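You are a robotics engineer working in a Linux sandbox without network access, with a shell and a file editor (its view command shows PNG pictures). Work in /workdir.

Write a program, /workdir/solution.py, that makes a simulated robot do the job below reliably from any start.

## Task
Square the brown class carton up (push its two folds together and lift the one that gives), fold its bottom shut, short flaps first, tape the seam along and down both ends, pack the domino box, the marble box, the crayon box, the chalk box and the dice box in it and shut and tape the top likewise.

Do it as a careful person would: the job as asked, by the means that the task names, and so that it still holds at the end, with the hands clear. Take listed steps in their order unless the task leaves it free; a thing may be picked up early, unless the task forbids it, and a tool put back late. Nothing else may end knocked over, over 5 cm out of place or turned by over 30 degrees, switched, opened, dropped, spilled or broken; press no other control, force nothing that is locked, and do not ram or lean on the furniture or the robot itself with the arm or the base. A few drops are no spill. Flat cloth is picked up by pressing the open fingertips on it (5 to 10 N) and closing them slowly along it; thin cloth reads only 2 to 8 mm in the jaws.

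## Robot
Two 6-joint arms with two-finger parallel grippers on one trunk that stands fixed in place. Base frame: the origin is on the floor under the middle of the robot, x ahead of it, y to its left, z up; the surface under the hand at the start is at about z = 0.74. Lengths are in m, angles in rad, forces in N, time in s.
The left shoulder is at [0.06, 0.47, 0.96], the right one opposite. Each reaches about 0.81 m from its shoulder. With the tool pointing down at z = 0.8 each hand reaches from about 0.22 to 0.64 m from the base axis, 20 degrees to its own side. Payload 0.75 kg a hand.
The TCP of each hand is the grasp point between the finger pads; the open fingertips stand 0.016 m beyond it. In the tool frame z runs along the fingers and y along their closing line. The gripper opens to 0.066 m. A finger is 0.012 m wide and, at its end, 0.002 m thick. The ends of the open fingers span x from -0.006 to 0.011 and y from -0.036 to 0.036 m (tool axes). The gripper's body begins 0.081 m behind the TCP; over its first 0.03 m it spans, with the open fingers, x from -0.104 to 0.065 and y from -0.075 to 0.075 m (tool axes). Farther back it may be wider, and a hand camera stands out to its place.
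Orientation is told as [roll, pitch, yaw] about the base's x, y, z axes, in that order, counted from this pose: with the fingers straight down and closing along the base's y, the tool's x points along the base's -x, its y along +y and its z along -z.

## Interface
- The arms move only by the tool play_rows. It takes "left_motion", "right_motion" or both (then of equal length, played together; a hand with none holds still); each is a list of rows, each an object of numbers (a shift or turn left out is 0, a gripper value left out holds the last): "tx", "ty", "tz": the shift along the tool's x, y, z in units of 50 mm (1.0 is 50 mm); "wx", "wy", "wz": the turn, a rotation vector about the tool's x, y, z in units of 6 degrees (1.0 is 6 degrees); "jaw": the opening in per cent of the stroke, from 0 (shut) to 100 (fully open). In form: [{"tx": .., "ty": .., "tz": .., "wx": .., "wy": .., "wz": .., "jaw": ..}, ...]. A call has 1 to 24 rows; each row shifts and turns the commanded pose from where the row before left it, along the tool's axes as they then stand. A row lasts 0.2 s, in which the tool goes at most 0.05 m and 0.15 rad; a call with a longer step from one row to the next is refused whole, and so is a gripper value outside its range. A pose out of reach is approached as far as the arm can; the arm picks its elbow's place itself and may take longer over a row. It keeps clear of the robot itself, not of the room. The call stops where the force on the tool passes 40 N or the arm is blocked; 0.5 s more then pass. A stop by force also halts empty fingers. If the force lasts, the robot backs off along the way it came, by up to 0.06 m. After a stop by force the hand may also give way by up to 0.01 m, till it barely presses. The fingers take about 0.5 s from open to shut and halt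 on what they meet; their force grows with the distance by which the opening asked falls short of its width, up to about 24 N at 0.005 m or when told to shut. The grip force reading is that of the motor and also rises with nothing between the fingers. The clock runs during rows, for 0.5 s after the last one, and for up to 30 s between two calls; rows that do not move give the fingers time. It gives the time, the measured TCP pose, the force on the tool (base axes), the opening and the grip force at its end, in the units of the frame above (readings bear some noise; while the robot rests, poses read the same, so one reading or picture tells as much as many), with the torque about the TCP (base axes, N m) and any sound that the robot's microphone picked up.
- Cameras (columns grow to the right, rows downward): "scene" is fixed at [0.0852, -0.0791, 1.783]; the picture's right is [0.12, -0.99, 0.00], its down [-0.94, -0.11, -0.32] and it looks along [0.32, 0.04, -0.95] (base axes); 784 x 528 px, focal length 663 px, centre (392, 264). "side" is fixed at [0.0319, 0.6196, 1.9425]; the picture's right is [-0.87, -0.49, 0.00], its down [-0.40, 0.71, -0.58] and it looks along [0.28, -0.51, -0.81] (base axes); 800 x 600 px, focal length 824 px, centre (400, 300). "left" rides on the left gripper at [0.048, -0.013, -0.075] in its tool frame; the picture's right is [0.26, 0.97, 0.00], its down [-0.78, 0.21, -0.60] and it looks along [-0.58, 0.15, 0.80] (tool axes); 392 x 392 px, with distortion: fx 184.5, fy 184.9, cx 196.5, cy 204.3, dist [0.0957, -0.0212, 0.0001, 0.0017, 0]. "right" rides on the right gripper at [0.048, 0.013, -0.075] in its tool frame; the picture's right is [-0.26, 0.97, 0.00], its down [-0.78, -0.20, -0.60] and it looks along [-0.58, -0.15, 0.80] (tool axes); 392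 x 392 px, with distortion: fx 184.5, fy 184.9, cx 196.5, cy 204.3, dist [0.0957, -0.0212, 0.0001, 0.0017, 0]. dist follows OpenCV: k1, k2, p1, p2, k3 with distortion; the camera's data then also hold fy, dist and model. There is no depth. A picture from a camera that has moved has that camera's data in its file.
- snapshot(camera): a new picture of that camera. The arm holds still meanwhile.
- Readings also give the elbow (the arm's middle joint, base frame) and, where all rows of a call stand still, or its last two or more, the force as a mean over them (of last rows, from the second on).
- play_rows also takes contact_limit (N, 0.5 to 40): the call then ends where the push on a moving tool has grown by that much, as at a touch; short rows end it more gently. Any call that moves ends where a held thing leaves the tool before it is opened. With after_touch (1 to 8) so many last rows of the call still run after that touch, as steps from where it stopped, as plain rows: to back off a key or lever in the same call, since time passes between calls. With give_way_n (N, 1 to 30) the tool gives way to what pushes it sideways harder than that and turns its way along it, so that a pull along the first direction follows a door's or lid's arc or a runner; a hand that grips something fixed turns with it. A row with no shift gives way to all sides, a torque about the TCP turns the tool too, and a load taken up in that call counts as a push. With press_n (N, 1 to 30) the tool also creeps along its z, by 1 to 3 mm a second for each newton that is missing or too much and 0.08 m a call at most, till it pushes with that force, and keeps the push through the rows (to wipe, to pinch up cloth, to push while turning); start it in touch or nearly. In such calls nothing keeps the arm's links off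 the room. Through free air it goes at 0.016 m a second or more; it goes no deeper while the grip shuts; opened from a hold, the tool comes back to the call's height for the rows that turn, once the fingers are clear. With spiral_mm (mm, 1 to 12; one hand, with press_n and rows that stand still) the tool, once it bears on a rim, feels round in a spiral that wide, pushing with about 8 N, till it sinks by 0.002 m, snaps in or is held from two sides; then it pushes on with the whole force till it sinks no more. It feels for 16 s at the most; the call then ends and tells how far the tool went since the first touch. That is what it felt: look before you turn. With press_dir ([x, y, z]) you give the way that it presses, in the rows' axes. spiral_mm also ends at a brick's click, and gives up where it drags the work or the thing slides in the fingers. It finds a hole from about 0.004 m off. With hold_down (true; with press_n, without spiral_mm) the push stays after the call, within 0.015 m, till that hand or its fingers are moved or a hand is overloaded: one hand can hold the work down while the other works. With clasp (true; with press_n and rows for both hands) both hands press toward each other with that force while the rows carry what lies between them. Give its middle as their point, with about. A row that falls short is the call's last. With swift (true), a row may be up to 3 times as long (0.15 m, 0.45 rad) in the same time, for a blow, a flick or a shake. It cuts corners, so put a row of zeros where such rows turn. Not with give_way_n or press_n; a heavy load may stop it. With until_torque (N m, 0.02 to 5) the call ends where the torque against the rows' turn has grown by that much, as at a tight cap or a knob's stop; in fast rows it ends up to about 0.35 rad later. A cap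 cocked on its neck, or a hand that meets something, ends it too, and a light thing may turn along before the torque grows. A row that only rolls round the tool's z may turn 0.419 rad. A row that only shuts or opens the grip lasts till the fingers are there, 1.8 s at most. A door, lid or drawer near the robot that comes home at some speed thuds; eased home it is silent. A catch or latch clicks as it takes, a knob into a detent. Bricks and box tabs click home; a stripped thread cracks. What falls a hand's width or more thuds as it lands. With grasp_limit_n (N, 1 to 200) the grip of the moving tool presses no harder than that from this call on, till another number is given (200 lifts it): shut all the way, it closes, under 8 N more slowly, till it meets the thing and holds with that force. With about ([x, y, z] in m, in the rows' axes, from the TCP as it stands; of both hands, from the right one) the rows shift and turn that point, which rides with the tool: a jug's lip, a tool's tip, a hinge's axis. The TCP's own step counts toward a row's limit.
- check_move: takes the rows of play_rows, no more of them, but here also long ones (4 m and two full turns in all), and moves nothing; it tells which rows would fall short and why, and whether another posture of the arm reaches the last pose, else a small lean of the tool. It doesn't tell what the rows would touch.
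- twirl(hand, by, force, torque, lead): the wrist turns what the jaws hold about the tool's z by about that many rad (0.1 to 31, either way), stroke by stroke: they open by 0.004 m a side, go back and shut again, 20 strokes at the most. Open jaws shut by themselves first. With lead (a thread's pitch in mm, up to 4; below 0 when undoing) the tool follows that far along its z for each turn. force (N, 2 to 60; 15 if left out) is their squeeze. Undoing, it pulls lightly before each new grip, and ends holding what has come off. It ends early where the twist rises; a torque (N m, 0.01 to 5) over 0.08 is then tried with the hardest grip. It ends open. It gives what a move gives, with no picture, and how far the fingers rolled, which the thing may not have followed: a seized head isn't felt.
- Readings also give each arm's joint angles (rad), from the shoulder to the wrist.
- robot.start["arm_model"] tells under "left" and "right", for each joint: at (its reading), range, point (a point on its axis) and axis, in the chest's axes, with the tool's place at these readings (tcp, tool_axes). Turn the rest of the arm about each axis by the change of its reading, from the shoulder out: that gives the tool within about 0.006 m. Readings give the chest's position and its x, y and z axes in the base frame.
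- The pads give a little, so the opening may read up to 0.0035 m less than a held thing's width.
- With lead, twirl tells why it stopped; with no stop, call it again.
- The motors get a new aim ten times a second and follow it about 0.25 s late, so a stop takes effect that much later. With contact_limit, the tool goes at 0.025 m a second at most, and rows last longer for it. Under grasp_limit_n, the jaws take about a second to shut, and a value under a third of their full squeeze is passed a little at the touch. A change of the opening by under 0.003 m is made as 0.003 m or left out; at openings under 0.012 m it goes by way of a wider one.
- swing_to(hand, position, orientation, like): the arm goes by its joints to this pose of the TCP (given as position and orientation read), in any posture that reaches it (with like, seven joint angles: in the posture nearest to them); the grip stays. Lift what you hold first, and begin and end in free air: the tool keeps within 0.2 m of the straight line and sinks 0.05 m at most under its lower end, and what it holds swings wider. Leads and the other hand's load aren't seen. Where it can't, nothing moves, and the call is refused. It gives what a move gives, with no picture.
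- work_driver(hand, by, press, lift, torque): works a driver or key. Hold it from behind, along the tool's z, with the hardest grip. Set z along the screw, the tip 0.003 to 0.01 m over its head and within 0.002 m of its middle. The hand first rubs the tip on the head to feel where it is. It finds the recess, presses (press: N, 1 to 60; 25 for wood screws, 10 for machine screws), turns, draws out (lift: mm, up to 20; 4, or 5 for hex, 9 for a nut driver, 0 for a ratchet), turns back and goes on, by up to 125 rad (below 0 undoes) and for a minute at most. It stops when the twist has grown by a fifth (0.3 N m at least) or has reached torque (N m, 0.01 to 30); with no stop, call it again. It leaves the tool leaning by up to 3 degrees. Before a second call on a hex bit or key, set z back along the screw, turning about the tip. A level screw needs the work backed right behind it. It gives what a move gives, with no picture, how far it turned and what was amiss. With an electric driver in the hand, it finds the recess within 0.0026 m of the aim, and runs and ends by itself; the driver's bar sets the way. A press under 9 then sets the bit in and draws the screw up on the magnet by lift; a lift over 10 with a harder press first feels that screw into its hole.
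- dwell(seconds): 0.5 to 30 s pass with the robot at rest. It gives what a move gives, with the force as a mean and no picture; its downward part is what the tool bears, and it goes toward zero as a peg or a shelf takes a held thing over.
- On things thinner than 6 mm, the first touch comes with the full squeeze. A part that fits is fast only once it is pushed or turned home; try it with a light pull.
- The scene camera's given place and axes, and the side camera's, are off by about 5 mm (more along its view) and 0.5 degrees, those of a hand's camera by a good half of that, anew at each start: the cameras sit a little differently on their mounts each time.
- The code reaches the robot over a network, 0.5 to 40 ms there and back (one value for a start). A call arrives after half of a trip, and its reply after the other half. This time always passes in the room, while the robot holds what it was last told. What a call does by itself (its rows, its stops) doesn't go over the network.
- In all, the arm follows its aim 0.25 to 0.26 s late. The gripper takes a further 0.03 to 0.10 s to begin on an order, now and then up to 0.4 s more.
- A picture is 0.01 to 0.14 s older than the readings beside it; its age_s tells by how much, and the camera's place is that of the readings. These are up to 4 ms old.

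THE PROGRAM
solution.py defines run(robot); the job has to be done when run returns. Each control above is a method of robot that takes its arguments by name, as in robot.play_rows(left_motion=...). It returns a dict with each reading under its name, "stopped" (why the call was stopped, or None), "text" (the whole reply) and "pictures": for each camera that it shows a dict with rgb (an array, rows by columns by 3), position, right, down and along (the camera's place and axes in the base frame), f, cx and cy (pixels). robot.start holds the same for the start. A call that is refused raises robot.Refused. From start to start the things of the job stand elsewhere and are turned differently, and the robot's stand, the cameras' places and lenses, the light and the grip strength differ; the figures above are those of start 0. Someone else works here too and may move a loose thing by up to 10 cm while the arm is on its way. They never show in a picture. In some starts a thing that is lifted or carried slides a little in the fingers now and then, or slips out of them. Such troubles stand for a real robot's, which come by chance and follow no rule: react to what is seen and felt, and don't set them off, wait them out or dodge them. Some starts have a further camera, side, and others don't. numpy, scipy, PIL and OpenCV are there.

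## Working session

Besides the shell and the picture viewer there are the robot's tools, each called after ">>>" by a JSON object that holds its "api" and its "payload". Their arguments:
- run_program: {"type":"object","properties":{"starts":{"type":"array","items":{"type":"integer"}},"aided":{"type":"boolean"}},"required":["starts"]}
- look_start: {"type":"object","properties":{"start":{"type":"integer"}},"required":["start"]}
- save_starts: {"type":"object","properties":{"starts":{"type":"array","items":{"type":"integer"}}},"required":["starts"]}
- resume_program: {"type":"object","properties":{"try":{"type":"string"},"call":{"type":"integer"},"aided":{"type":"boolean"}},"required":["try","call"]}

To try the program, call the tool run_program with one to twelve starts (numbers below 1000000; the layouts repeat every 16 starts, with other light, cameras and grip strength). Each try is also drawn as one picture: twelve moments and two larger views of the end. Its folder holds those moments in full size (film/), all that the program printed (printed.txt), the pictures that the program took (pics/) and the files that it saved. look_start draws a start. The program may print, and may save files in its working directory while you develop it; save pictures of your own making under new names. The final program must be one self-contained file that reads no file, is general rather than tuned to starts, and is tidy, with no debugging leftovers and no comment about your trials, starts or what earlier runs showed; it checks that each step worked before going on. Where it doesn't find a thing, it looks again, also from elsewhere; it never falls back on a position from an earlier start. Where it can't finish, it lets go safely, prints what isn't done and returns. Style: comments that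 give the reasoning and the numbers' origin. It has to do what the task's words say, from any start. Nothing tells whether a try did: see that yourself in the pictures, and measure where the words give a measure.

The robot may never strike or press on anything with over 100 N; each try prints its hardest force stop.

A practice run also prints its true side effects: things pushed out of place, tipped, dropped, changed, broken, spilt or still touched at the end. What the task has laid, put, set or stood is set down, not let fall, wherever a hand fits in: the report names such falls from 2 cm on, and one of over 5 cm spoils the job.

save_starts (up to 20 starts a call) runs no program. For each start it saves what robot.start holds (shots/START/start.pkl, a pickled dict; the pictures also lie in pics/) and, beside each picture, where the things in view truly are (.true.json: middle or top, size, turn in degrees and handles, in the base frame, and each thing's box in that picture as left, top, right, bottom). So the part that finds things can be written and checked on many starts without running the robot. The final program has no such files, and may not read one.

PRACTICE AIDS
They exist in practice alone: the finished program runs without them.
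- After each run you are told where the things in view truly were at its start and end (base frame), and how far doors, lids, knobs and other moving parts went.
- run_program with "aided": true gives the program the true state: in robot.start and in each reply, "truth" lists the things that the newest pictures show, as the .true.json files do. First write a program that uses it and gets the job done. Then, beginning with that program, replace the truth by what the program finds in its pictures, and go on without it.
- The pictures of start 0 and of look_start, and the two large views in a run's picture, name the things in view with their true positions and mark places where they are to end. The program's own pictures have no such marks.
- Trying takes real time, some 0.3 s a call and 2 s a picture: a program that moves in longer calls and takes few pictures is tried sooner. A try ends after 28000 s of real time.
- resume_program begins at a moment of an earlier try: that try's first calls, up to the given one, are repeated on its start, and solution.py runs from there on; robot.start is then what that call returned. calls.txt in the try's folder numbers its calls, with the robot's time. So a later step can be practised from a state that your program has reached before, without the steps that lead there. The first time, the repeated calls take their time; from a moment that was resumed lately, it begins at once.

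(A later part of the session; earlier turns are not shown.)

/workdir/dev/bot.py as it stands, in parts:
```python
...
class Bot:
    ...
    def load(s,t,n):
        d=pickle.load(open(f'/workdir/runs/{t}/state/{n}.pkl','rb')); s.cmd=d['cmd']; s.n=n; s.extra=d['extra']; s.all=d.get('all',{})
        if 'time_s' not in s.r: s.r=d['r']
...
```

```bash
cd /workdir; cat src/40_job.py
```

```text
# ---------------------------------------------------------------- the job
class Job:
    def __init__(self, robot):
        self.arms = Arms(robot)
        self.eyes = Eyes(self.arms)
        self.things = dict(BOUNDS)      # what the hands and the carton have to keep clear of
        self.blank = self.carton = self.gun = None

    def clearance(self, points, but=()):
        return min(thing.distance(points) for name, thing in self.things.items() if name not in but)

    def hand_room(self, hand, poses, opening=STROKE):
        return min(reach(hand, poses), self.clearance(np.vstack([hand_points(pose, opening) for pose in poses]), ['beyond']))

    def park(self, *hands):
        self.arms.travel({hand: PARKED[hand] for hand in hands or HANDS}, dict.fromkeys(hands or HANDS, 100))

    @staticmethod
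    def clear_of(hand, pose, by):
        """The pose backed off along the fingers by this much, or as far as the arm allows."""
        return next((backed(pose, by * part) for part in (1, 0.85, 0.7, 0.55, 0.4) if reach(hand, [backed(pose, by * part)]) > 0.004), pose)

    def arrive(self, goals, jaws, back=0.05, tolerance=0.003):
        """Travel to well behind the goals, take out the arms' errors nearer to them, and go in along the fingers."""
        self.arms.travel({hand: self.clear_of(hand, pose, back + 0.06) for hand, pose in goals.items()}, jaws)
        for hand in goals:
            self.arms.correct(hand)
        self.arms.follow({hand: [self.clear_of(hand, pose, back)] for hand, pose in goals.items()}, step=0.025)
        self.arms.settle(*goals, rounds=2, tolerance=tolerance)
        self.arms.follow({hand: [pose] for hand, pose in goals.items()}, step=0.02)
        self.arms.settle(*goals, rounds=2, tolerance=tolerance)

    def withdraw(self, *hands, by=0.11):
        for hand in hands:
            self.arms.yield_up(hand)
        self.arms.follow({hand: [self.clear_of(hand, self.arms.aim[hand], by)] for hand in hands}, step=0.02)

    def unload(self, hand):
        """Lift a hand that presses on the carton straight up: on a slant it would drag the carton along."""
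        self.arms.yield_up(hand)
        self.arms.shift(hand, 0.035 * Z, step=0.012)
        self.arms.settle(hand, rounds=1)

    def pinch(self, *hands):
        self.arms.grip(dict.fromkeys(hands, 0))
        for hand in hands:
            if not 0.0012 < self.arms.width(hand) < 0.008:
                raise Snag(f'the {hand} hand has no flap in its fingers')

    def survey(self):
        self.park()
        self.things.update(self.eyes.goods())
        self.gun = self.eyes.gun()
        self.things.update(self.gun.blocks())

    # -------------------------------------------------------- squaring up
    def stop_room(self, blank, ahead):
        return min(ROOM, self.hand_room('left', [stop_pose(blank, ahead, corner) for corner in (0, 50, 95)], 0))

    def stop_place(self, blank):
        return max((0, -0.015, 0.015), key=lambda ahead: self.stop_room(blank, ahead))

    def room_to_square(self, blank, floor=-1):
        def rooms():
            yield self.clearance(blank.footprint()) + 0.012
            yield self.hand_room('right', [lifter_pose(blank, 0), lifter_pose(blank, 97)])
            yield self.stop_room(blank, self.stop_place(blank))
            yield self.hand_room('right', [backed(self.tube_pinch(replace(blank, corner=45), 0, 25), 0.05)])
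        return least_of(rooms(), floor)

    def make_room(self):
        """Slide the flat carton to where both folds can be reached and it can rise freely."""
        blank = self.blank = self.eyes.blank()
        if self.room_to_square(blank) > 0.8 * ROOM:
            return
        grid = itertools.product(np.arange(0.38, 0.5, 0.015), np.arange(-0.26, 0.0, 0.01), range(-110, -69, 5))
        places = sorted((Blank(np.array([x, y, 0]), yaw) for x, y, yaw in grid),
                        key=lambda b: np.linalg.norm(b.footprint() - blank.footprint()))
        goal = roomiest(places, self.room_to_square, 'square the carton')
        self.note('slide', blank, goal, self.room_to_square(blank), self.room_to_square(goal))

        def presser(part):
            # The fingertips hold better on card than the card does on the table, so it follows them.
            at = Blank(blank.middle + part * (goal.middle - blank.middle), blank.yaw + part * (goal.yaw - blank.yaw))
            return {'right': tip_at(at.at(0.09, z=0.009), frame(lean(at.u, 5), -at.ahead))}

        self.arrive({'right': shifted(presser(0)['right'], 0.01 * Z)}, {'right': 100})
        self.arms.go('right', presser(0)['right'], step=0.006)
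        self.arms.press('right', 12)
        self.arms.track(presser, np.linspace(0, 1, 7)[1:], pieces=3, free=Z)
        self.arms.settle('right', rounds=2, free=Z)
        self.withdraw('right')
        self.park('right')
        self.blank = self.eyes.blank()

    def square(self):
        """The left hand stops one fold, the right hand pushes the other one toward it and lifts it as it gives."""
        arms, blank = self.arms, self.blank
        ahead = self.stop_place(blank)
        goals = {'left': stop_pose(blank, ahead), 'right': lifter_pose(blank, 0)}
        arms.travel({hand: shifted(pose, 0.09 * Z) for hand, pose in goals.items()}, {'left': 0, 'right': 100})
        arms.follow({hand: [shifted(pose, 0.02 * Z)] for hand, pose in goals.items()})
        arms.settle(*HANDS, rounds=2)
        arms.touch_down(*HANDS)
        self.note('down', arms.pose('left')[0], arms.force('left'), arms.pose('right')[0], arms.force('right'))
        # Fingertips that drag on the table would wedge there, so they travel just over it.
        arms.aim['right'] = shifted(goals['right'], Z * (arms.pose('right')[0][2] + 0.005 - goals['right'][0][2]))
        arms.go('right', arms.aim['right'])
        arms.settle('right', tolerance=0.002, rounds=3)
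        slack = arms.force('right') @ blank.u
        for _ in range(16):
            arms.follow({'left': [arms.aim['left']], 'right': [shifted(arms.aim['right'], -0.007 * blank.u)]})
            self.note('push', *[(arms.force(hand) @ blank.u, arms.force(hand)[2], arms.missing(hand) @ blank.u, arms.pose(hand)[0][2]) for hand in HANDS])
            if arms.force('right') @ blank.u - max(slack, 0) > 10:
                break
            arms.correct('right', free=blank.u)
            arms.correct('left', free=Z, gain=0.6)
        else:
            raise Snag('the folds were not felt between the hands')
        # The fingers rise with the fold, for it would bind if it had to slide on them, and ease off if the push grows.
        felt = {hand: arms.pose(hand)[0] - goals[hand][0] for hand in HANDS}
        radius = WIDTH + arms.missing('right') @ blank.u
        for corner in range(5, 101, 5):
            spoke = blank.u * cos(corner) + Z * sin(corner)
            poses = {'right': lifter_pose(blank, corner, radius)}
            if corner > 30:
                poses['left'] = stop_pose(blank, ahead, corner)
            arms.follow({hand: [shifted(pose, felt[hand])] for hand, pose in poses.items()}, step=0.01)
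            for hand in poses:
                arms.correct(hand, free=spoke if hand == 'right' else None, gain=0.6)
            radius += np.clip(0.001 * (arms.force('right') @ spoke - 12), 0, 0.006)
        # Opened past square and kept there, the creases hold it up against its own weight.
        arms.wait(20)
        self.check('held')
        for corner in range(90, 29, -10):
            arms.go('right', shifted(lifter_pose(blank, corner), felt['right'] - 0.025 * Z + 0.0004 * (90 - corner) * blank.u), step=0.012)
        arms.follow({'left': [backed(arms.aim['left'], 0.08)], 'right': [backed(arms.aim['right'], 0.1)]}, step=0.02)
        self.park()
        self.blank = self.eyes.tube(replace(blank, corner=45))
        if self.blank.corner < 30:
            raise Snag('the carton has not opened')

    @staticmethod
    def tube_pinch(tube, tilt, bend):
        """Fingers astride the uppermost bottom flap of the lying tube, straight above its centre of weight."""
        hinge = tube.at(WIDTH / 2 * cos(tube.corner), -WALL / 2, 0.002 + WIDTH * sin(tube.corner))
        up = Z * sin(bend) - tube.ahead * cos(bend)
        return hinge + up * (FLAP - 0.022), frame(-up * cos(tilt) - tube.u * sin(tilt), tube.u)

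    def room_to_hold(self, carton, floor=-1):
        def rooms():
            yield self.clearance(carton.footprint()) + 0.005
            for hand, pose in haul_poses(carton).items():
                yield reach(hand, [backed(pose, 0.05), pose])
        return least_of(rooms(), floor)

    def stand_up(self):
        """Take the tube by a bottom flap and stand it on its top flaps, so that the bottom is uppermost."""
        arms, tube = self.arms, self.blank
        along = -WIDTH / 2 * cos(tube.corner)

        def path(option):
            tilt, bend, carton = option
            start = self.tube_pinch(tube, tilt, bend)
            point, axes = pinch_pose(carton, 'far', along, tilt, 0)
            end = point, axes @ turn(Z, 180)
            poses = [start]
            for part in np.linspace(0, 1, 9):
                point, axes = between(start, end, part)
                # The tube's lowest edge swings through below the hand and has to stay over the table.
                hang = (1.7 * FLAP + WALL) * sin(90 * part) + WIDTH * sin(tube.corner) * cos(90 * part)
                poses.append((point + Z * max(0.025, TABLE + hang + 0.03 - point[2]), axes))
            return poses + [end]

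        def room(option, floor):
            def rooms():
                yield self.clearance(option[2].footprint()) / 2.5       # it lands blind, give or take 4 cm
                poses = path(option)
                yield self.hand_room('right', [backed(poses[0], 0.05)] + poses + [backed(poses[-1], 0.04)])
            return least_of(rooms(), floor)

        # Relieved of its own weight, the tube opens by some 10 degrees more.
        places = Carton(np.array([0.4, -0.22, 0]), -70, RIM_ON_FLAPS, tube.corner + 10).nearby(0.04, 10)
        option = roomiest(((tilt, bend, carton) for carton in places for bend in (20, 30) for tilt in (10, 20, 0, -15)),
                          room, 'stand the carton up')
        self.note('stand', option, room(option, -1))
        poses = path(option)
        # The flap is level when the fingers go round it. They bend it up, or their grip would press the tube flat.
        start = self.tube_pinch(tube, option[0], 0)[0], poses[0][1]
        arms.travel({'right': shifted(backed(start, 0.06), 0.09 * Z)}, {'right': 100})
        arms.go('right', backed(start, 0.06))
        arms.settle('right', rounds=2)
        arms.go('right', start, step=0.02)
        arms.go('right', shifted(poses[0], 0.004 * Z), step=0.012)
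        arms.settle('right', rounds=2)
        self.pinch('right')
        self.check('pinched')
        arms.follow({'right': poses[1:-1]}, step=0.025)
        arms.settle('right', rounds=2)
        self.check('hanging')
        arms.go('right', poses[-1], step=0.008)
        arms.settle('right', rounds=2, free=Z)
        self.leave(option[2], 'right')

    def leave(self, carton, *hands):
        """Let go of the carton, which should now be like this, and see how it is."""
        self.arms.let_go(dict.fromkeys(hands, 100))
        self.withdraw(*hands)
        self.park(*hands)
        self.carton = self.eyes.carton(carton)

    def take_hold(self, hands=HANDS):
        poses = haul_poses(self.carton)
        self.arrive({hand: poses[hand] for hand in hands}, dict.fromkeys(hands, 100), tolerance=0.005)
        self.pinch(*hands)

    def haul(self, goal, hands=HANDS, lift=0.0, pieces=2):
        """With the long flaps in hand, bring the carton to the goal's place, corner angle and flap angles."""
        start = self.carton

        def poses(part):
            carton = start.toward(goal, part)
            both = haul_poses(replace(carton, rim=carton.rim + lift * min(1, 4 * part, 4 - 4 * part)))
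            return {hand: both[hand] for hand in hands}

        self.arms.track(poses, np.linspace(0, 1, 9)[1:], pieces, limit=0.025)
        self.carton = goal

    def fetch(self):
        """Have the right hand drag the carton to where the left hand can take hold of it too."""
        for _ in range(3):
            if self.room_to_hold(self.carton) > 0.012:
                return
            places = replace(self.carton, middle=np.array([0.38, -0.16, 0]), yaw=-45).nearby(0.04)
            goal = roomiest(places, self.room_to_hold, 'hold the carton', enough=0.03)
            self.note('fetch', goal, self.room_to_hold(goal))
            self.take_hold(['right'])
            self.haul(goal, ['right'], pieces=3)
            self.arms.settle('right', rounds=2, limit=0.025)
            self.leave(goal, 'right')
        raise Snag('the carton is out of the left hand\'s reach')

    def spread_and_leave(self):
        """Bend the long flaps outward, out of the way; card keeps about half of a bend."""
        self.haul(replace(self.carton, flaps={**self.carton.flaps, 'near': -32, 'far': -32}))
        self.check('spread')
        self.haul(replace(self.carton, flaps={**self.carton.flaps, 'near': -13, 'far': -13}), pieces=1)
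        self.arms.settle(*HANDS, rounds=2, limit=0.025)
        self.leave(self.carton, *HANDS)

    def room_to_shut(self, carton, floor=-1):
        def rooms():
            yield self.clearance(carton.footprint()) + 0.008
            for pose in (folder_pose(carton, 58), straddle_pose(carton), anchor_pose(carton), anchor_pose(carton, 90, 0.052, -0.05),
                         end_pusher_pose(carton, 'left', 115)):
                yield reach('left', [pose])
            for pose in end_pusher_pose(carton, 'right', -15), span_pose(carton, 0.06):
                yield reach('right', [pose])
            for name, along in ('right', -0.035), ('top', 0.13), ('top', -0.14), ('left', -0.025):
                yield reach('right', [holding(gun_pose(carton, FACES[name].place(along, 0, 0.03), FACES[name].tilt))])
        return least_of(rooms(), floor)

    def bench(self, rim):
        """The place at which the carton is shut and taped: both hands and the gun have to reach it."""
        best = roomiest(Carton(np.array([0.375, -0.165, 0]), -42, rim).nearby(0.04, 10), self.room_to_shut, 'shut the carton', enough=0.03)
        self.note('bench', best, self.room_to_shut(best))
        return best

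    def keep_at_bench(self, needed):
        """The light carton wanders as it is worked on, and is brought back when that leaves too little room."""
        for _ in range(2):
            goal = replace(self.bench(self.carton.rim), corner=self.carton.corner, flaps=self.carton.flaps)
            self.note('room', self.room_to_shut(self.carton))
            if self.room_to_shut(self.carton) > min(needed, self.room_to_shut(goal) - 0.008):
                return
            self.fetch()
            self.take_hold()
            self.haul(goal, lift=0.01)
            self.arms.settle(*HANDS, rounds=2, free=Z, limit=0.025)
            self.leave(goal, *HANDS)

    def true_up(self):
        """The creases spring back to a slant. Pulled as far past square and kept there, they settle near square."""
        self.fetch()
        start = self.carton
        goal = roomiest(replace(start, corner=137).nearby(), lambda goal, floor: least_of(
            (self.room_to_hold(start.toward(goal, part), floor) for part in (1, 0.6)), floor), 'pull the carton square')
        self.note('shear', self.room_to_hold(start), goal, self.room_to_hold(goal))
        self.take_hold()
        self.haul(goal, pieces=3)
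        self.arms.settle(*HANDS, rounds=1, limit=0.025)
        self.check('sheared')
        self.arms.wait(30)
        self.haul(replace(self.carton, corner=90))
        self.haul(replace(self.bench(RIM_ON_FLAPS), flaps=self.carton.flaps), lift=0.012)
        self.spread_and_leave()

    # -------------------------------------------------------- shutting
    def fold_short_flaps(self):
        """Both at once, so that the two pushes cancel and the light carton stays where it is."""
        self.keep_at_bench(0.004)
        arms, carton = self.arms, self.carton

        def poses(angle):
            return {end: end_pusher_pose(carton, end, angle) for end in ENDS}

        self.arrive(poses(min(carton.flaps[end] for end in ENDS) - 15), dict.fromkeys(HANDS, 50))
        arms.track(poses, range(-5, 116, 10), pieces=5)
        arms.settle(*HANDS, rounds=2)
        self.check('short in')
        arms.wait(30)
        arms.track(poses, (100, 80, 60, 45))
        self.withdraw(*HANDS)
        self.park()
        self.carton = self.eyes.carton(replace(carton, flaps={**carton.flaps, 'left': 68, 'right': 68}))

    def fold_far_flap(self):
        """A long flap jams on short flaps that have sprung up, so the right hand holds those down until the far flap
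        is over them. That flap is first creased in the left hand's grip, since a push would only shove the carton along."""
        self.keep_at_bench(0.018)
        arms, carton = self.arms, self.carton
        self.arrive({'right': span_pose(carton, 0.05)}, {'right': 100}, back=0.03)
        arms.go('right', span_pose(carton, -0.008), step=0.012)
        arms.settle('right', rounds=2)
        self.arrive({'left': folder_pose(carton, carton.flaps['far'])}, {'left': 100})
        self.pinch('left')
        self.check('span')

        def folder(angle):
            return {'left': folder_pose(carton, angle)}

        def pusher(angle):
            return {'left': anchor_pose(carton, angle, 0.052, -0.05)}

        arms.track(folder, np.linspace(carton.flaps['far'], 58, 10)[1:], pieces=3, limit=0.025)
        self.check('far in')
        arms.wait(4)
        arms.track(folder, (48, 38), limit=0.025)
        arms.let_go({'left': 70})
        self.withdraw('left', by=0.07)
        self.arrive(pusher(15), {'left': 0}, back=0.02)
        self.check('far rest')
        arms.track(pusher, range(22, 60, 6), pieces=2)
        self.withdraw('right', by=0.12)
        arms.track(pusher, (70, 80, 90), pieces=2, free=Z)
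        arms.press('left', 13)
        arms.settle('left', rounds=2, free=Z)
        self.park('right')
        self.carton = self.eyes.carton(replace(carton, flaps={**carton.flaps, 'left': 90, 'right': 90, 'far': 90}))

    def fold_near_flap(self):
        """The left hand holds the carton down meanwhile, and then takes over both flaps."""
        arms, carton = self.arms, self.carton

        def pusher(angle):
            return {'right': side_pusher_pose(carton, angle)}

        first = carton.flaps['near'] - 15
        self.arrive(pusher(first), {'right': 100})
        arms.track(pusher, np.linspace(first, 68, 10)[1:], pieces=4)
        self.check('near in')
        arms.track(pusher, (78, 88), pieces=2, free=Z)
        arms.press('right', 7)
        self.unload('left')
        self.check('flat')
        self.arrive({'left': shifted(straddle_pose(carton), 0.015 * Z)}, {'left': 100}, back=0.02)
        arms.go('left', straddle_pose(carton), step=0.006)
        arms.press('left', 13)
        arms.settle('left', rounds=2, free=Z)
        self.withdraw('right', by=0.1)
        self.park('right')
        self.carton = self.eyes.carton(replace(carton, flaps=dict.fromkeys(carton.flaps, 90.0)))

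    # -------------------------------------------------------- taping
    def way_to_gun(self):
        """Poses from high above the gun down to its handle. If the gun points straight away from the shoulder, the
        wrist would be stretched out and rolled to its stop: the hand then comes in on a curve and grips a little askew."""
        def path(option):
            skew, side = option
            keys = [shifted(holding(replace(self.gun, yaw=self.gun.yaw + side * (skew + swing)).pose()), height * Z)
                    for swing, height in ((35, 0.26), (25, 0.11), (0, 0.04), (0, 0))]
            return [between(a, b, part) for a, b in zip(keys, keys[1:-1]) for part in np.arange(4) / 4] + keys[-2:]

        return path(roomiest(itertools.product((0, 4, 8, 12), (-1, 1)), lambda option, floor: reach('right', path(option)),
                             'take the gun', enough=0.015))

    def take_gun(self):
        arms, path = self.arms, self.way_to_gun()
        arms.travel({'right': path[0]}, {'right': 90})
        arms.follow({'right': path[1:-2]})
        arms.correct('right')
        arms.go('right', path[-2])
        arms.settle('right')
        arms.go('right', path[-1], step=0.015)
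        arms.settle('right', rounds=1)
        arms.grip({'right': 0})
        if not 0.017 < arms.width('right') < 0.028:
            raise Snag('the handle of the gun is not in the fingers')
        arms.follow({'right': path[-2::-1]}, step=0.025)

    def put_gun_back(self):
        arms, path = self.arms, self.way_to_gun()
        arms.travel({'right': path[0]}, step=0.035)
        arms.follow({'right': path[1:-3]})
        arms.correct('right')
        arms.follow({'right': path[-3:-1]})
        arms.settle('right', rounds=3)
        arms.go('right', shifted(path[-1], -0.004 * Z), step=0.01)
        arms.let_go({'right': 90})
        arms.follow({'right': path[-2::-1]})

    def hold_down(self, pose, newtons=13):
        """The left hand, which presses on the top, goes to press at this pose with its fingers shut."""
        arms = self.arms
        self.unload('left')
        arms.go('left', shifted(backed(pose, 0.03), 0.02 * Z), jaw=0)
        arms.go('left', shifted(pose, 0.015 * Z))
        arms.settle('left', rounds=3)
        arms.go('left', pose, step=0.006)
        arms.press('left', newtons)

    def tape(self):
        """Up the right end, along the seam and up the left end. The left hand holds the flaps down until the tape does,
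        then steps aside for the gun, and then holds the carton right behind the roller, so that it cannot turn."""
        carton = self.carton
        self.take_gun()
        taper = Taper(self.arms, carton)
        taper.find_seam(0.02)
        taper.draw(0.04, 0.17)
        taper.lift(taper.top)
        taper.fly((0.165, 0.03, 72), (0.165, -0.02, 88))
        taper.end('right')
        self.check('right end')
        taper.fly((0.155, 0.015, 85), (0.135, 0.035, 75))
        taper.find_seam(0.02)
        taper.draw(0.045, 0.018)
        self.hold_down(anchor_pose(carton))
        self.check('anchor')
        taper.draw(None, -0.17)
        taper.lift(taper.top)
        taper.fly((-0.175, 0.02, 35))
        self.hold_down(anchor_pose(carton, 90, 0.085, -0.01), 20)
        self.arms.shift('left', -0.007 * carton.u, step=0.006)       # braced against the roller's push
        taper.end('left')
        self.check('left end')
        taper.fly((-0.17, 0.05, 40))
        self.unload('left')
        self.withdraw('left', by=0.08)
        self.park('left')
        taper.fly((-0.1, 0.1, 55))
        self.put_gun_back()
        self.park()
        self.carton = self.eyes.carton(carton)

    def steps(self):
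        return [self.survey, self.make_room, self.square, self.stand_up, self.true_up, self.fold_short_flaps, self.fold_far_flap, self.fold_near_flap, self.tape]
```

```bash
cd /workdir; cat dev/tail.py dev/build.py dev/lg.sh; ls runs | tail -20
```

```text
# ================================================================ development only
import os, pickle, time, traceback
np.set_printoptions(precision=3, suppress=True, linewidth=200)
LOG = open('log.txt', 'w', buffering=1)
COUNT = [0]
def fmt(a):
    if isinstance(a, (float, np.floating)): return '%.3f' % a
    if isinstance(a, Carton): return 'C(%.3f,%.3f y%.1f c%.0f %s)' % (*a.middle[:2], a.yaw, a.corner, ' '.join('%s%.0f' % (k[0].upper(), v) for k, v in a.flaps.items()))
    if isinstance(a, Blank): return 'B(%.3f,%.3f y%.1f c%.0f)' % (*a.middle[:2], a.yaw, a.corner)
    if isinstance(a, tuple): return '(' + ' '.join(map(fmt, a)) + ')'
    return str(a)
def note(*a): print(COUNT[0], *map(fmt, a), file=LOG)
_call = Arms.call
def call(self, name, **k):
    reply = _call(self, name, **k); COUNT[0] += 1
    for l in reply['text'].split('\n'):
        if not l.startswith(('left_', 'right_', 'chest', 'time_s', 'taken', 'left joints allow', 'right joints allow', 'stops so far')) and l: note('  !!', l[:200])
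    return reply
Arms.call = call
_follow = Arms.follow
def follow(self, paths, *a, **k):
    try: _follow(self, paths, *a, **k)
    finally:
        for h in paths:
            p = self.pose(h); note('    ~', h[0], 't=%.1f' % self.reply['time_s'], 'at', p[0], 'miss', ((paths[h][-1][0] - p[0]) * 1000).round().astype(int), 'rot', Rotation.from_matrix(paths[h][-1][1] @ p[1].T).as_rotvec(degrees=True).round().astype(int),
                 'bias', (self.bias[h][0] * 1000).round().astype(int), 'F', self.force(h).round().astype(int), 'w %.4f' % self.width(h), 'q', self.joints(h).round(1))
Arms.follow = follow
Job.note = staticmethod(note)

class Truth:
    "what the truth lists of the newest pictures say"
    def __init__(s, arms): s.arms = arms; s.all = {}; s.take(arms.reply)
    def take(s, r):
        new = {t['name'].replace('brown class carton ', ''): t for t in r.get('truth') or []}; s.all.update(new); return new
    def look(s, cams=('scene', 'side', 'right', 'left'), tag=None):
        T = {}; pics = {}
        for c in cams:
            if c != cams[0] and len(cams) > 1 and (tag in ('blank', 'goods') or sum('flap' in k for k in T) >= 5 and any('wall' in k for k in T)): break
            try: r = s.arms.call('snapshot', camera=c)
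            except s.arms.robot.Refused: continue
            T.update(s.take(r)); pics[c] = r['pictures'][c]
        if tag and not os.environ.get('DRY'):
            os.makedirs('looks', exist_ok=True)
            pickle.dump(dict(truth=T, pictures={k: {a: b for a, b in p.items() if a != 'rgb'} for k, p in pics.items()}, call=COUNT[0], tag=tag,
                             poses={h: s.arms.pose(h) for h in HANDS}, widths={h: s.arms.width(h) for h in HANDS}), open('looks/%d.pkl' % COUNT[0], 'wb'))
        return T
    @staticmethod
    def walls(T):
        "centre of each wall and the carton's own axes u (left->right wall) and a (to the top flaps)"
        W = {}; u = a = d = None
        for w in ('front', 'back', 'left', 'right'):
            for e, sg in (('bottom', 1), ('top', -1)):
                t = T.get(f'{w} {e} flap')
                if t:
                    ax = np.array(t['axis'])
                    if w == 'front': u = -sg * ax
                    if w == 'back': u = sg * ax
                    if w == 'left': d = sg * ax
                    if w == 'right': d = -sg * ax
            t = T.get(w + ' wall')
            if t: a = -np.array(t['axis'])
        if a is None and u is not None and d is not None: a = unit(np.cross(d, u))
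        if a is None: return None
        for w in ('front', 'back', 'left', 'right'):
            for e, sg in (('bottom', 1), ('top', -1)):
                t = T.get(f'{w} {e} flap')
                if t: W[w] = np.array(t['pivot']) + sg * a * (0.0505 if w in ('front', 'back') else 0.047)
            t = T.get(w + ' wall')
            if t: W[w] = np.array(t['centre'])
        th = [t['now'] if w != 'back' else 180 - t['now'] for w in ('left', 'right', 'back') for t in [T.get(w + ' wall')] if t]
        th = np.mean(th) if th else np.degrees(np.arccos(np.clip(unit(u) @ unit(d), -1, 1)))
        if 'left' in W and 'right' in W: u = W['right'] - W['left']
        if u is None: u = turn(a, th) @ d
        u = unit(u); d = turn(a, -th) @ u
        off = dict(front=-WIDTH / 2 * d, back=WIDTH / 2 * d, left=-LENGTH / 2 * u, right=LENGTH / 2 * u)
        return np.mean([W[w] - off[w] for w in W], axis=0), u, d, a, th
    def state(s, T, guess=None):
        got = s.walls(T)
        if got is None:
            t, i = T.get('brown class carton'), T.get('inside')
            if not t and not i: return None
            u = way((t or i)['yaw']); th = getattr(guess, 'corner', 90.0)
            if (t['tilt'] < 45) if t else isinstance(guess, Blank):
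                return Blank(level(t['centre'] if t else np.array(i['top']) + 0.0445 * np.cross(Z, u)), bearing(u), th)
            if not t or guess is None: return None
            if u @ way(-45) < 0: u = -u
            d = turn(Z, th) @ u; m = min((level(t['centre']) + k * WIDTH / 2 * d for k in (1, -1)), key=lambda m: np.linalg.norm(m - guess.middle))
            return Carton(m, bearing(u), t['centre'][2] + WALL / 2, th + 0.001, dict.fromkeys(ENDS + SIDES, np.nan))
        m, u, d, a, th = got
        if abs(a[2]) < 0.7: return Blank(level(m - WIDTH / 2 * d), bearing(u), th)
        e = 'bottom' if a[2] < 0 else 'top'; names = dict(left='left', right='right', near='front', far='back')
        if np.cross(u, d)[2] < 0: d = -d; th = 180 - th; names.update(near='back', far='front')
        if u @ way(-45) < 0: u = -u; names = dict(left='right', right='left', near=names['far'], far=names['near'])
        return Carton(level(m), bearing(u), m[2] + WALL / 2, th, {k: T.get(f'{w} {e} flap', {}).get('now', np.nan) for k, w in names.items()})

def check(self, tag):
    if os.environ.get('DRY'): return
    T = TRUTH[0].look(tag=tag); c = TRUTH[0].state(T, self.carton or self.blank); a = self.arms
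    note('==', tag, 't=%.0f' % a.reply['time_s'], c, 'rim %.3f' % c.rim if isinstance(c, Carton) else '',
         *['%s miss %s F %s w %.4f' % (h[0], (a.missing(h) * 1000).round().astype(int), a.force(h).round().astype(int), a.width(h)) for h in HANDS if np.linalg.norm(a.aim[h][0] - PARKED[h][0]) > 0.02])
Job.check = check

class TrueEyes:
    def __init__(s, arms): s.arms = arms
    def look(s, tag, guess):
        T = TRUTH[0].look(tag=tag)
        if tag != 'blank' and not os.environ.get('DRY') and TRUTH[0].walls(T) is None and np.linalg.norm(s.arms.aim['right'][0] - PARKED['right'][0]) < 0.02:
            s.arms.travel({'right': (np.array([0.3, -0.32, 1.12]), frame(lean(way(-120), 25), way(-120)))}); T.update(TRUTH[0].look(['right'], tag=tag + '2')); s.arms.travel({'right': PARKED['right']})
        c = TRUTH[0].state(T, guess); note('eyes', tag, c); return c
    def goods(s):
        T = TRUTH[0]; T.look(tag='goods'); out = {}
        for n, size in BOXES.items():
            t = T.all[n + ' box']; out[n] = Block(np.array(t['centre']) + Z * size[2] / 2, t['yaw'], *size[:2])
        t = T.all.get('goods board')
        if t: out['board'] = Block(np.array(t['centre']) + Z * 0.005, t['yaw'], *BOARD[:2])
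        else: out['board'] = Block(level(np.mean([b.top for b in out.values()], 0)) + Z * 0.749, out['domino'].yaw + 90, *BOARD[:2])
        return out
    def gun(s):
        T = TRUTH[0]
        if 'blue tape gun' not in T.all:
            s.arms.travel({'right': (np.array([0.36, -0.56, 1.0]), TOOL_DOWN)}); T.look(['right'], tag='gun'); s.arms.travel({'right': PARKED['right']})
        t = T.all['blue tape gun']; return Gun(np.array(t['handles'][0]), t['yaw'])
    def blank(s): return replace(s.look('blank', Blank(X, 0)), corner=0)
    def tube(s, guess): return s.look('tube', guess) or guess
    def carton(s, guess):
        c = s.look('carton', guess)
        if not isinstance(c, Carton): raise Snag('not standing')
        c.flaps = {k: guess.flaps[k] if np.isnan(v) else v for k, v in c.flaps.items()}; c.rim = guess.rim
        return c
if 'Eyes' not in globals(): Eyes = TrueEyes
TRUTH = [None]

def run(robot):
    job = Job(robot); TRUTH[0] = Truth(job.arms); first = 0
    def state():
        return dict(job={k: (type(v).__name__, v) for k, v in vars(job).items() if k not in ('arms', 'eyes')}, arms={k: v for k, v in vars(job.arms).items() if k not in ('robot', 'reply')},
                    eyes={k: v for k, v in vars(job.eyes).items() if k != 'arms'}, reply={k: v for k, v in job.arms.reply.items() if k != 'pictures'}, count=COUNT[0], all=TRUTH[0].all)
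    class P(pickle.Pickler):
        def persistent_id(s, o): return (type(o).__name__, vars(o)) if type(o).__name__ in ('Block', 'Blank', 'Carton', 'Gun', 'Camera') else None
    class U(pickle.Unpickler):
        def persistent_load(s, p): o = object.__new__(globals()[p[0]]); vars(o).update(p[1]); return o
    if RESUME:
        first = RESUME[1]; d = U(open('/workdir/runs/%s/state/%d.pkl' % RESUME, 'rb')).load()
        vars(job).update({k: v[1] for k, v in d['job'].items()}); vars(job.arms).update(d['arms']); vars(job.eyes).update(d['eyes']); job.arms.reply = d['reply']; COUNT[0] = d['count']; TRUTH[0].all = d['all']
    os.makedirs('state', exist_ok=True)
    for i, step in list(enumerate([eval('lambda: '+s,dict(globals(),j=job)) for s in STEPS.split(';')] if STEPS else job.steps()))[0 if STEPS else first:LAST]:
        P(open('state/%d.pkl' % i, 'wb')).dump(state()); note('#### step', i, getattr(step, '__name__', ''), 't=%.0f' % job.arms.reply['time_s']); t0 = time.process_time()
        try: step()
        except Exception as e:
            note('FAILED', repr(e), ' < '.join('%s:%d' % (f.name, f.lineno) for f in traceback.extract_tb(e.__traceback__)[::-1])); job.check('failed'); print('failed', i, repr(e)); return
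    P(open('state/%d.pkl' % (i + 1), 'wb')).dump(state()); note('#### end', i + 1)


def true_gun(g, guess):
    "axes of the gun from its centre, handle, yaw and tilt"
    e = np.array(g['centre']) - np.array(g['handles'][0])
    def res(v):
        A = Rotation.from_rotvec(v).as_matrix() @ guess
        return np.r_[(A @ (0.0934, 0.017, 0) - e) / 0.0005, (np.degrees(np.arccos(A[2, 2])) - g['tilt']) / 0.3, near_angle(bearing(A[:, 0]) - g['yaw'], 0) / 0.3 * 0.3, v / 0.3]
    s = least_squares(res, np.zeros(3)); A = Rotation.from_rotvec(s.x).as_matrix() @ guess
    return np.array(g['handles'][0]) - A @ GUN_HANDLE, A, np.degrees(guess.T @ s.x).round(), s.cost

def true_roller(taper):
    T = TRUTH[0].look(['side'], tag=None); g = T.get('blue tape gun')
    if not g or not g.get('handles'): T = TRUTH[0].look(['scene']); g = T.get('blue tape gun')
    if not g or not g.get('handles'): return 'unseen'
    c = TRUTH[0].state(T, taper.carton) or taper.carton; A = turn(Z, c.yaw)
    p, R, off, cost = true_gun(g, held(taper.arms.pose('right'))[1]); R = A.T @ R
    return 'true %s tilt %.0f twist/swivel/rock %s axis %s cost %.1f' % ((p - c.at(0)) @ A, np.degrees(np.arctan2(-R[2, 0], R[0, 0])), off, R[:, 2].round(2), cost)

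def look_ends(j):
    c = j.carton
    for h, s in (('right', 1), ('left', -1)):
        p = c.at(s * 0.19, 0, 0.06), frame(lean(s * c.u, 25), -s * c.u)
        for l in (25, 15, 5, -5):
            p = c.at(s * 0.2, 0, 0.03), frame(lean(s * c.u, l), -s * c.u)
            if reach(h, [p]) > 0.005: break
        j.arms.travel({h: shifted(p, 0.06 * Z)}); j.arms.go(h, p); TRUTH[0].look([h], tag='end'); j.arms.shift(h, 0.08 * Z); j.park(h)

def peek(j):
    j.take_gun(); t = Taper(j.arms, j.carton)
    for place, tilt in (((0.09, 0, 0.045), 62), ((0.09, 0.02, 0.03), 62), ((0.03, -0.015, 0.03), 62), ((0.165, 0, 0.0), 85)):
        t.move([(np.array(place) + t.sag, tilt)]); note(t.read(), true_roller(t)); TRUTH[0].look(['left'], tag='peek')
    TRUTH[0].look(['right'], tag='peek')

def to_anchor(j):
    arms, carton = j.arms, j.carton
    j.unload('left'); anchor = anchor_pose(carton)
    arms.go('left', shifted(backed(anchor, 0.06), -0.05 * carton.u), jaw=0); arms.go('left', shifted(anchor, 0.015 * Z)); arms.settle('left')
    arms.go('left', anchor, step=0.006); arms.press('left', 13); j.check('anchor')

def exp1(j):
    j.take_gun(); t = Taper(j.arms, j.carton); face = FACES['top']
    for k, side in enumerate((0, 0.008, 0.016, -0.008, -0.016, -0.024, -0.032, -0.01)):
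        t.press_on(face, (0.1, 0.07)[k % 2], side, 0.035 if k == 0 else 0.015)
        note('dab', side, t.read(), t.rips(), j.arms.force('right'), true_roller(t)); t.lift(face, 0.02)
    t.press_on(face, 0.1, -0.01, 0.015)
    for k in range(10):
        t.move([(t.place - 0.01 * X, face.tilt)]); note('roll', t.read(), t.rips())
    note(true_roller(t)); to_anchor(j)
    for k in range(13):
        t.move([(t.place - 0.01 * X, face.tilt)]); note('roll', t.read(), t.rips())
    note(true_roller(t)); t.lift(face, 0.02); j.T = dict(place=t.place, tilt=t.tilt, sag=t.sag)

def exp2(j, tilts):
    t = object.__new__(Taper); t.arms, t.carton, t.side, t.level = j.arms, j.carton, 0, 0.005; vars(t).update(j.T); via = [(np.array([-0.15, 0, 0.08]), 45), (np.array([-0.18, 0, 0.04]), 35)]
    for tilt, sq, side in tilts:
        face = replace(FACES['left'], tilt=tilt, squeeze=sq)
        t.press_on(face, -0.012, side, 0.02, via); via = ()
        note('dab', tilt, sq, t.read(), t.rips(), j.arms.force('right') @ turn(Z, j.carton.yaw), true_roller(t))
        for k in range(4): t.move([(t.place + 0.007 * Z, face.tilt)]); note('roll', t.read(), t.rips(), j.arms.force('right') @ turn(Z, j.carton.yaw))
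        note(true_roller(t)); t.lift(face, 0.02); t.move([(np.array([-0.18, 0, 0.08]), 30)]); note(true_roller(t))
# build.py [run step] [-l last] : src/*.py + dev/tail.py -> solution.py ; prints the call to resume from
import sys,glob,re
a=sys.argv[1:]; last=None
if '-l' in a: i=a.index('-l'); last=int(a[i+1]); del a[i:i+2]
res=None; steps=None
if '-s' in a: i=a.index('-s'); steps=a[i+1]; del a[i:i+2]
if a:
    run=sorted(glob.glob('/workdir/runs/'+a[0]+'*'))[-1].split('/')[-1]; res=(run,int(a[1]))
    for l in open(f'/workdir/runs/{run}/log.txt'):
        if re.match(r'\d+ #### (step|end) %s\b'%a[1],l): print('resume',run,'call',l.split()[0])
s=''.join(open(f).read() for f in sorted(glob.glob('/workdir/src/*.py')))+open('/workdir/dev/tail.py').read()+f'\nRESUME={res!r}\nLAST={last!r}\nSTEPS={steps!r}\n'
open('/workdir/solution.py','w').write(s); compile(s,'solution.py','exec')
#!/bin/bash
# lg.sh [n runs] : the logs of the newest runs
for d in $(ls -d /workdir/runs/* | tail -${1:-1}); do echo "--- $(basename $d)"; grep -v -E "${2:- push |    ~}" $d/log.txt | cut -c1-220 | tail -${3:-60}; done
071_start14
071_start8
072_start8
073_start8
074_start8
075_start12
076_start12
077_start12
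078_start12
079_start12
080_start12
081_start12
082_start12
083_start12
084_start12
085_start12
086_start12
087_start12
088_start12
089_start12
```

```bash
cd /workdir; grep -v "    ~" runs/089_start12/log.txt | cut -c1-200 | grep -n -A32 "bite" | sed -n '/left/,$p' | head -60; ls v | head -50; cat dev/gun.py | head -50
```

```text
94-457    on left true [-0.136 -0.008 -0.023] tilt 19 twist/swivel/rock [ 4. -2. -8.] axis [-0.01 -1.   -0.07] cost 0.6
95-460    down [-0.129  0.001  0.006] 0
96-461    down [-0.129  0.001  0.003] 0
97-462    down [-0.128  0.001 -0.003] 0
98-463   !! heard: rip
99-463    down [-0.128  0.001 -0.008] 1
100-464    down [-0.128  0.001 -0.016] 0
101-465    low [-0.128  0.001 -0.016] true [-0.136 -0.016 -0.053] tilt 22 twist/swivel/rock [ 7. -5. -8.] axis [-0.09 -0.99 -0.14] cost 0.6
102-466    end -0.016 [-0.127  0.001 -0.016] 0 False [-6.429  0.693 -3.6  ] 0.229
103-467    end -0.016 [-0.127  0.001 -0.016] 0 False [-5.048  0.044 -3.8  ] 0.229
104-468    end -0.016 [-0.127  0.001 -0.016] 0 False [-3.519  0.446 -5.9  ] 0.229
105-469    end -0.015 [-0.127  0.001 -0.015] 0 False [-6.033  1.55  -6.3  ] 0.229
106-470    end -0.012 [-0.126  0.001 -0.012] 0 False [-4.987  0.681 -6.8  ] 0.229
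107-471    end -0.007 [-0.125  0.002 -0.007] 0 False [-4.652  0.9   -6.5  ] 0.232
108-472    end -0.004 [-0.125  0.002 -0.004] 0 False [-4.288  1.257 -6.3  ] 0.232
109-473    end -0.001 [-0.125  0.002 -0.001] 0 False [-3.596  1.113 -6.7  ] 0.232
110-474    end 0.003 [-0.125  0.002  0.003] 0 False [-4.291  0.897 -6.2  ] 0.232
111-475    end 0.006 [-0.125  0.001  0.006] 0 False [-3.934  0.533 -7.1  ] 0.232
112-476    end 0.011 [-0.125  0.002  0.011] 0 False [-4.246 -0.268 -6.6  ] 0.232
113-477    end 0.015 [-0.125  0.002  0.015] 0 False [-3.461  0.723 -6.8  ] 0.232
114-478    end 0.020 [-0.125  0.002  0.02 ] 0 False [-4.658  0.179 -6.7  ] 0.232
115-479    end 0.023 [-0.125  0.002  0.023] 0 False [-3.455  1.444 -6.2  ] 0.232
116-480    end 0.027 [-0.125  0.002  0.027] 0 False [-4.176  1.451 -6.1  ] 0.232
117-481    end 0.030 [-0.125  0.002  0.03 ] 0 False [-4.095  1.145 -6.7  ] 0.232
118-482    end 0.034 [-0.124  0.002  0.034] 0 False [-5.009  1.264 -7.   ] 0.232
119-483    end 0.048 [-0.112 -0.001  0.048] 0 True [-1.658  0.708 -4.8  ] 0.229
120-485   !! heard: snap
121:492    bite 0.002 0.015 [-0.127  0.003  0.01 ] [] [-7.691  2.258 -5.   ] 0.226
122:493    bite 0.002 0.018 [-0.126  0.003  0.01 ] [] [-7.849  3.23  -5.3  ] 0.226
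123:494    bite 0.002 0.021 [-0.126  0.004  0.01 ] [] [-10.353   2.308  -5.1  ] 0.229
124:504    bite 0.011 0.015 [-0.126  0.011  0.009] [] [-7.823  3.008 -4.9  ] 0.229
125:505    bite 0.011 0.018 [-0.126  0.012  0.009] [] [-8.963  2.74  -4.9  ] 0.229
126:506    bite 0.011 0.021 [-0.125  0.012  0.009] [] [-10.163   1.835  -5.6  ] 0.229
127:516    bite -0.015 0.015 [-0.125 -0.014  0.009] [] [-6.664  2.332 -5.1  ] 0.232
128:517    bite -0.015 0.018 [-0.125 -0.013  0.009] [] [-7.836  1.565 -4.7  ] 0.232
129:518    bite -0.015 0.021 [-0.123 -0.013  0.008] [] [-8.802  2.128 -4.4  ] 0.235
130:528    bite 0.022 0.015 [-0.122  0.022  0.01 ] [] [-7.36   2.116 -4.6  ] 0.235
131:529    bite 0.022 0.018 [-0.122  0.022  0.009] [] [-7.855  2.509 -5.2  ] 0.235
132:530    bite 0.022 0.021 [-0.122  0.023  0.008] [] [-8.496  2.209 -5.   ] 0.235
133:540    bite -0.026 0.015 [-0.122 -0.024  0.01 ] [] [-7.302  2.393 -5.2  ] 0.235
134:541    bite -0.026 0.018 [-0.122 -0.023  0.01 ] [] [-8.631  2.599 -4.7  ] 0.238
135:542    bite -0.026 0.021 [-0.121 -0.022  0.009] [] [-8.866  1.131 -5.4  ] 0.238
136:552    bite -0.002 0.015 [-0.12  -0.002  0.01 ] [] [-8.081  2.122 -5.2  ] 0.238
137:553    bite -0.002 0.018 [-0.119 -0.001  0.009] [] [-8.525  2.071 -4.3  ] 0.238
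138:554    bite -0.002 0.021 [-0.119 -0.     0.009] [] [-8.055  1.9   -5.2  ] 0.241
139-557 FAILED Snag('the tape does not take on the left end') end:777 < tape:1223 < <lambda>:1 < run:1385
140-558 == failed t=717 C(0.415,-0.166 y-34.3 c90 L90 R90 N90 F90) rim 0.926 l miss [-9  6 -2] F [ 1  0 20] w 0.0000 r miss [ 5  2 17] F [ 0  1 -6] w 0.0241
a.png
all0.png
all1.png
b.png
m.png
m1.png
from kin import *
LEAN=np.radians(46)
RT=frame(-Z*np.cos(LEAN)+X*np.sin(LEAN),x=X)   # tool in gun frame (u,v,n)
PT=np.array([0.038-0.235,0.034,-0.010])           # TCP from the roller's middle
def tool(roller,G): return roller+G@PT, G@RT
def upright(t,psi):
    psi=np.radians(psi); u=-np.cos(psi)*t-np.sin(psi)*Z; n=np.cross(Z,t); return np.c_[u,np.cross(n,u),n]
def pick(b,h='right',g=None):
    g=g or b.all['blue tape gun']
    hp=np.array(g['handles'][0]); a=np.radians(g['yaw']); G=Rz(a); ro=hp+G@np.array([0.235,-0.034,0])
    p,R=tool(ro,G)
    b.jgo(h,p+Z*0.12,R,jaw=70); b.go(h,p+Z*0.04); b.settle(h,p+Z*0.04,R); b.by(h,-Z*0.041,step=0.015); b.jaw(h,0); b.show(h)
    b.by(h,Z*0.2,step=0.02)
    return ro,G
def roller(b,h='right'):
    p,R=b.pose(h); G=R@RT.T; return p-G@PT,G
G0={'handles':[[0.363,-0.592,0.769]],'yaw':10.0}
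def gunlog(b,m,t,top,tag=''):
    "read roller and, from the truth, the true one"
    nl=np.cross(Z,t); A=np.array([t,nl,Z]); o=m+Z*top
    for c in ('side','scene'):
        b.snap(c); g=b.thing('blue tape gun')
        if g and g.get('handles'): break
    r,G=roller(b); s=f"{b.n} {tag} read {(A@(r-o)*1000).round()} F {(A@b.F('right')).round(1)} w {b.r['right_grip_width']}"
    if g and g.get('handles'):
        hp=A@(np.array(g['handles'][0])-o); e=A@(np.array(g['centre'])-o)-hp
        psi=np.arctan2(-e[2],-e[0])+np.arctan2(0.017,0.0934); sw=np.arcsin(e[1]/0.095)
        uu=np.array([-np.cos(psi)*np.cos(sw),np.sin(sw),-np.sin(psi)*np.cos(sw)]); vv=np.array([-np.sin(psi),0,np.cos(psi)])
        s+=f" true {((hp+0.235*uu-0.034*vv)*1000).round()} psi {np.degrees(psi):.0f} swivel {np.degrees(sw):.0f}"
    print(s)
def truecarton(b):
    "middle, u from the newest truth (needs two opposite pivots or the inside)"
    t=b.thing('inside')
    if t: return np.array(t['top'])*[1,1,0],Rz(np.radians(t['yaw']))@X
def gunlog2(b,top,tag=''):
    for c in ('side','scene'):
        b.snap(c); g=b.thing('blue tape gun'); C=truecarton(b)
        if g and g.get('handles') and C: break
    else: print('unseen'); return None
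    m,u=C; t=-u; nl=np.cross(Z,t); A=np.array([t,nl,Z]); o=m+Z*top; r,G=roller(b)
    hp=A@(np.array(g['handles'][0])-o); e=A@(np.array(g['centre'])-o)-hp
    psi=np.arctan2(-e[2],-e[0])+np.arctan2(0.017,0.0934); sw=np.arcsin(e[1]/0.095)
    uu=np.array([-np.cos(psi)*np.cos(sw),np.sin(sw),-np.sin(psi)*np.cos(sw)]); vv=np.array([-np.sin(psi),0,np.cos(psi)]); tr=hp+0.235*uu-0.034*vv
    print(f"{b.n} {tag} m {m[:2]} {np.degrees(np.arctan2(u[1],u[0])):.0f} read {(A@(r-o)*1000).round()} F {(A@b.F('right')).round(1)} true {(tr*1000).round()} psi {np.degrees(psi):.0f}")
    return m,u,tr
```

View /workdir/runs/071_start12/pics/004_right.png

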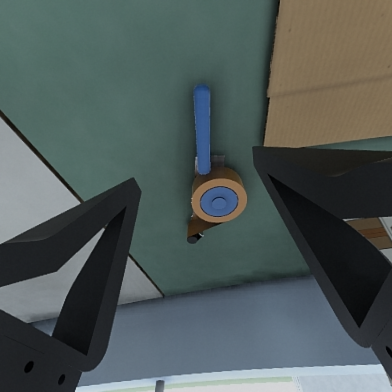

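```bash
cd /workdir; cat dev/pk.py; ls runs/089_start12/pics | head -30; python3 - <<'E'
import cv2
a=cv2.imread('runs/071_start12/pics/004_right.png')[140:260,160:280]
a=cv2.resize(a,None,fx=5,fy=5,interpolation=cv2.INTER_CUBIC)
import json,glob
b=cv2.imread('start0/pics/000_scene.png')
t=json.load(open(glob.glob('shots/0/pics/*scene.true.json')[0]))
g=[x for x in (t if isinstance(t,list) else t['things']) if 'gun' in x['name']][0]; print(g)
x0,y0,x1,y1=[int(v) for v in g['box']]
b=cv2.imread(glob.glob('shots/0/pics/*scene.png')[0])
cx,cy=(x0+x1)//2,(y0+y1)//2
b=cv2.resize(b[max(0,cy-100):cy+100,max(0,cx-100):cx+100],(600,600),interpolation=cv2.INTER_CUBIC)
cv2.imwrite('v/m.png',cv2.hconcat([a,b]))
E
```

```text
import sys,glob,cv2,numpy as np,os
# pk.py run cols size name[:x0,y0,x1,y1] ... : picks pictures (index from the end if negative: side-1) into v/m.png
run=sorted(glob.glob('/workdir/runs/'+sys.argv[1]+'*'))[-1]; cols=int(sys.argv[2]); S=int(sys.argv[3]); ims=[]
import re
for a in sys.argv[4:]:
    nm,*c=a.split(':'); cam,i=re.match(r'([a-z]+)(-?\d+)',nm).groups()
    fs=[f for f in sorted(glob.glob(run+f'/pics/*_{cam}.png'),key=lambda f:int(os.path.basename(f).split('_')[0])) if not os.path.basename(f).startswith('000')]
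    f=fs[int(i)]; im=cv2.imread(f)
    if c: x0,y0,x1,y1=map(int,c[0].split(',')); im=im[y0:y1,x0:x1]
    k=S/max(im.shape[:2]); im=cv2.resize(im,None,fx=k,fy=k,interpolation=cv2.INTER_CUBIC if k>1 else cv2.INTER_AREA)
    im=(255*(im/255.)**float(os.environ.get('GAM',0.8))).astype(np.uint8); cv2.putText(im,os.path.basename(f)[:-4],(3,14),0,0.5,(0,255,255),1); ims.append(im)
h=max(i.shape[0] for i in ims); w=max(i.shape[1] for i in ims)
out=np.zeros((h*((len(ims)+cols-1)//cols),w*cols,3),np.uint8)
for k,i in enumerate(ims): out[k//cols*h:k//cols*h+i.shape[0],k%cols*w:k%cols*w+i.shape[1]]=i
cv2.imwrite('/workdir/v/m.png',out)
312_scene.json
312_scene.png
383_side.json
383_side.png
390_side.json
390_side.png
403_scene.json
403_scene.png
468_scene.json
468_scene.png
508_side.json
508_side.png
516_side.json
516_side.png
611_scene.json
611_scene.pngTraceback (most recent call last):
  File "<stdin>", line 7, in <module>
IndexError: list index out of range
```

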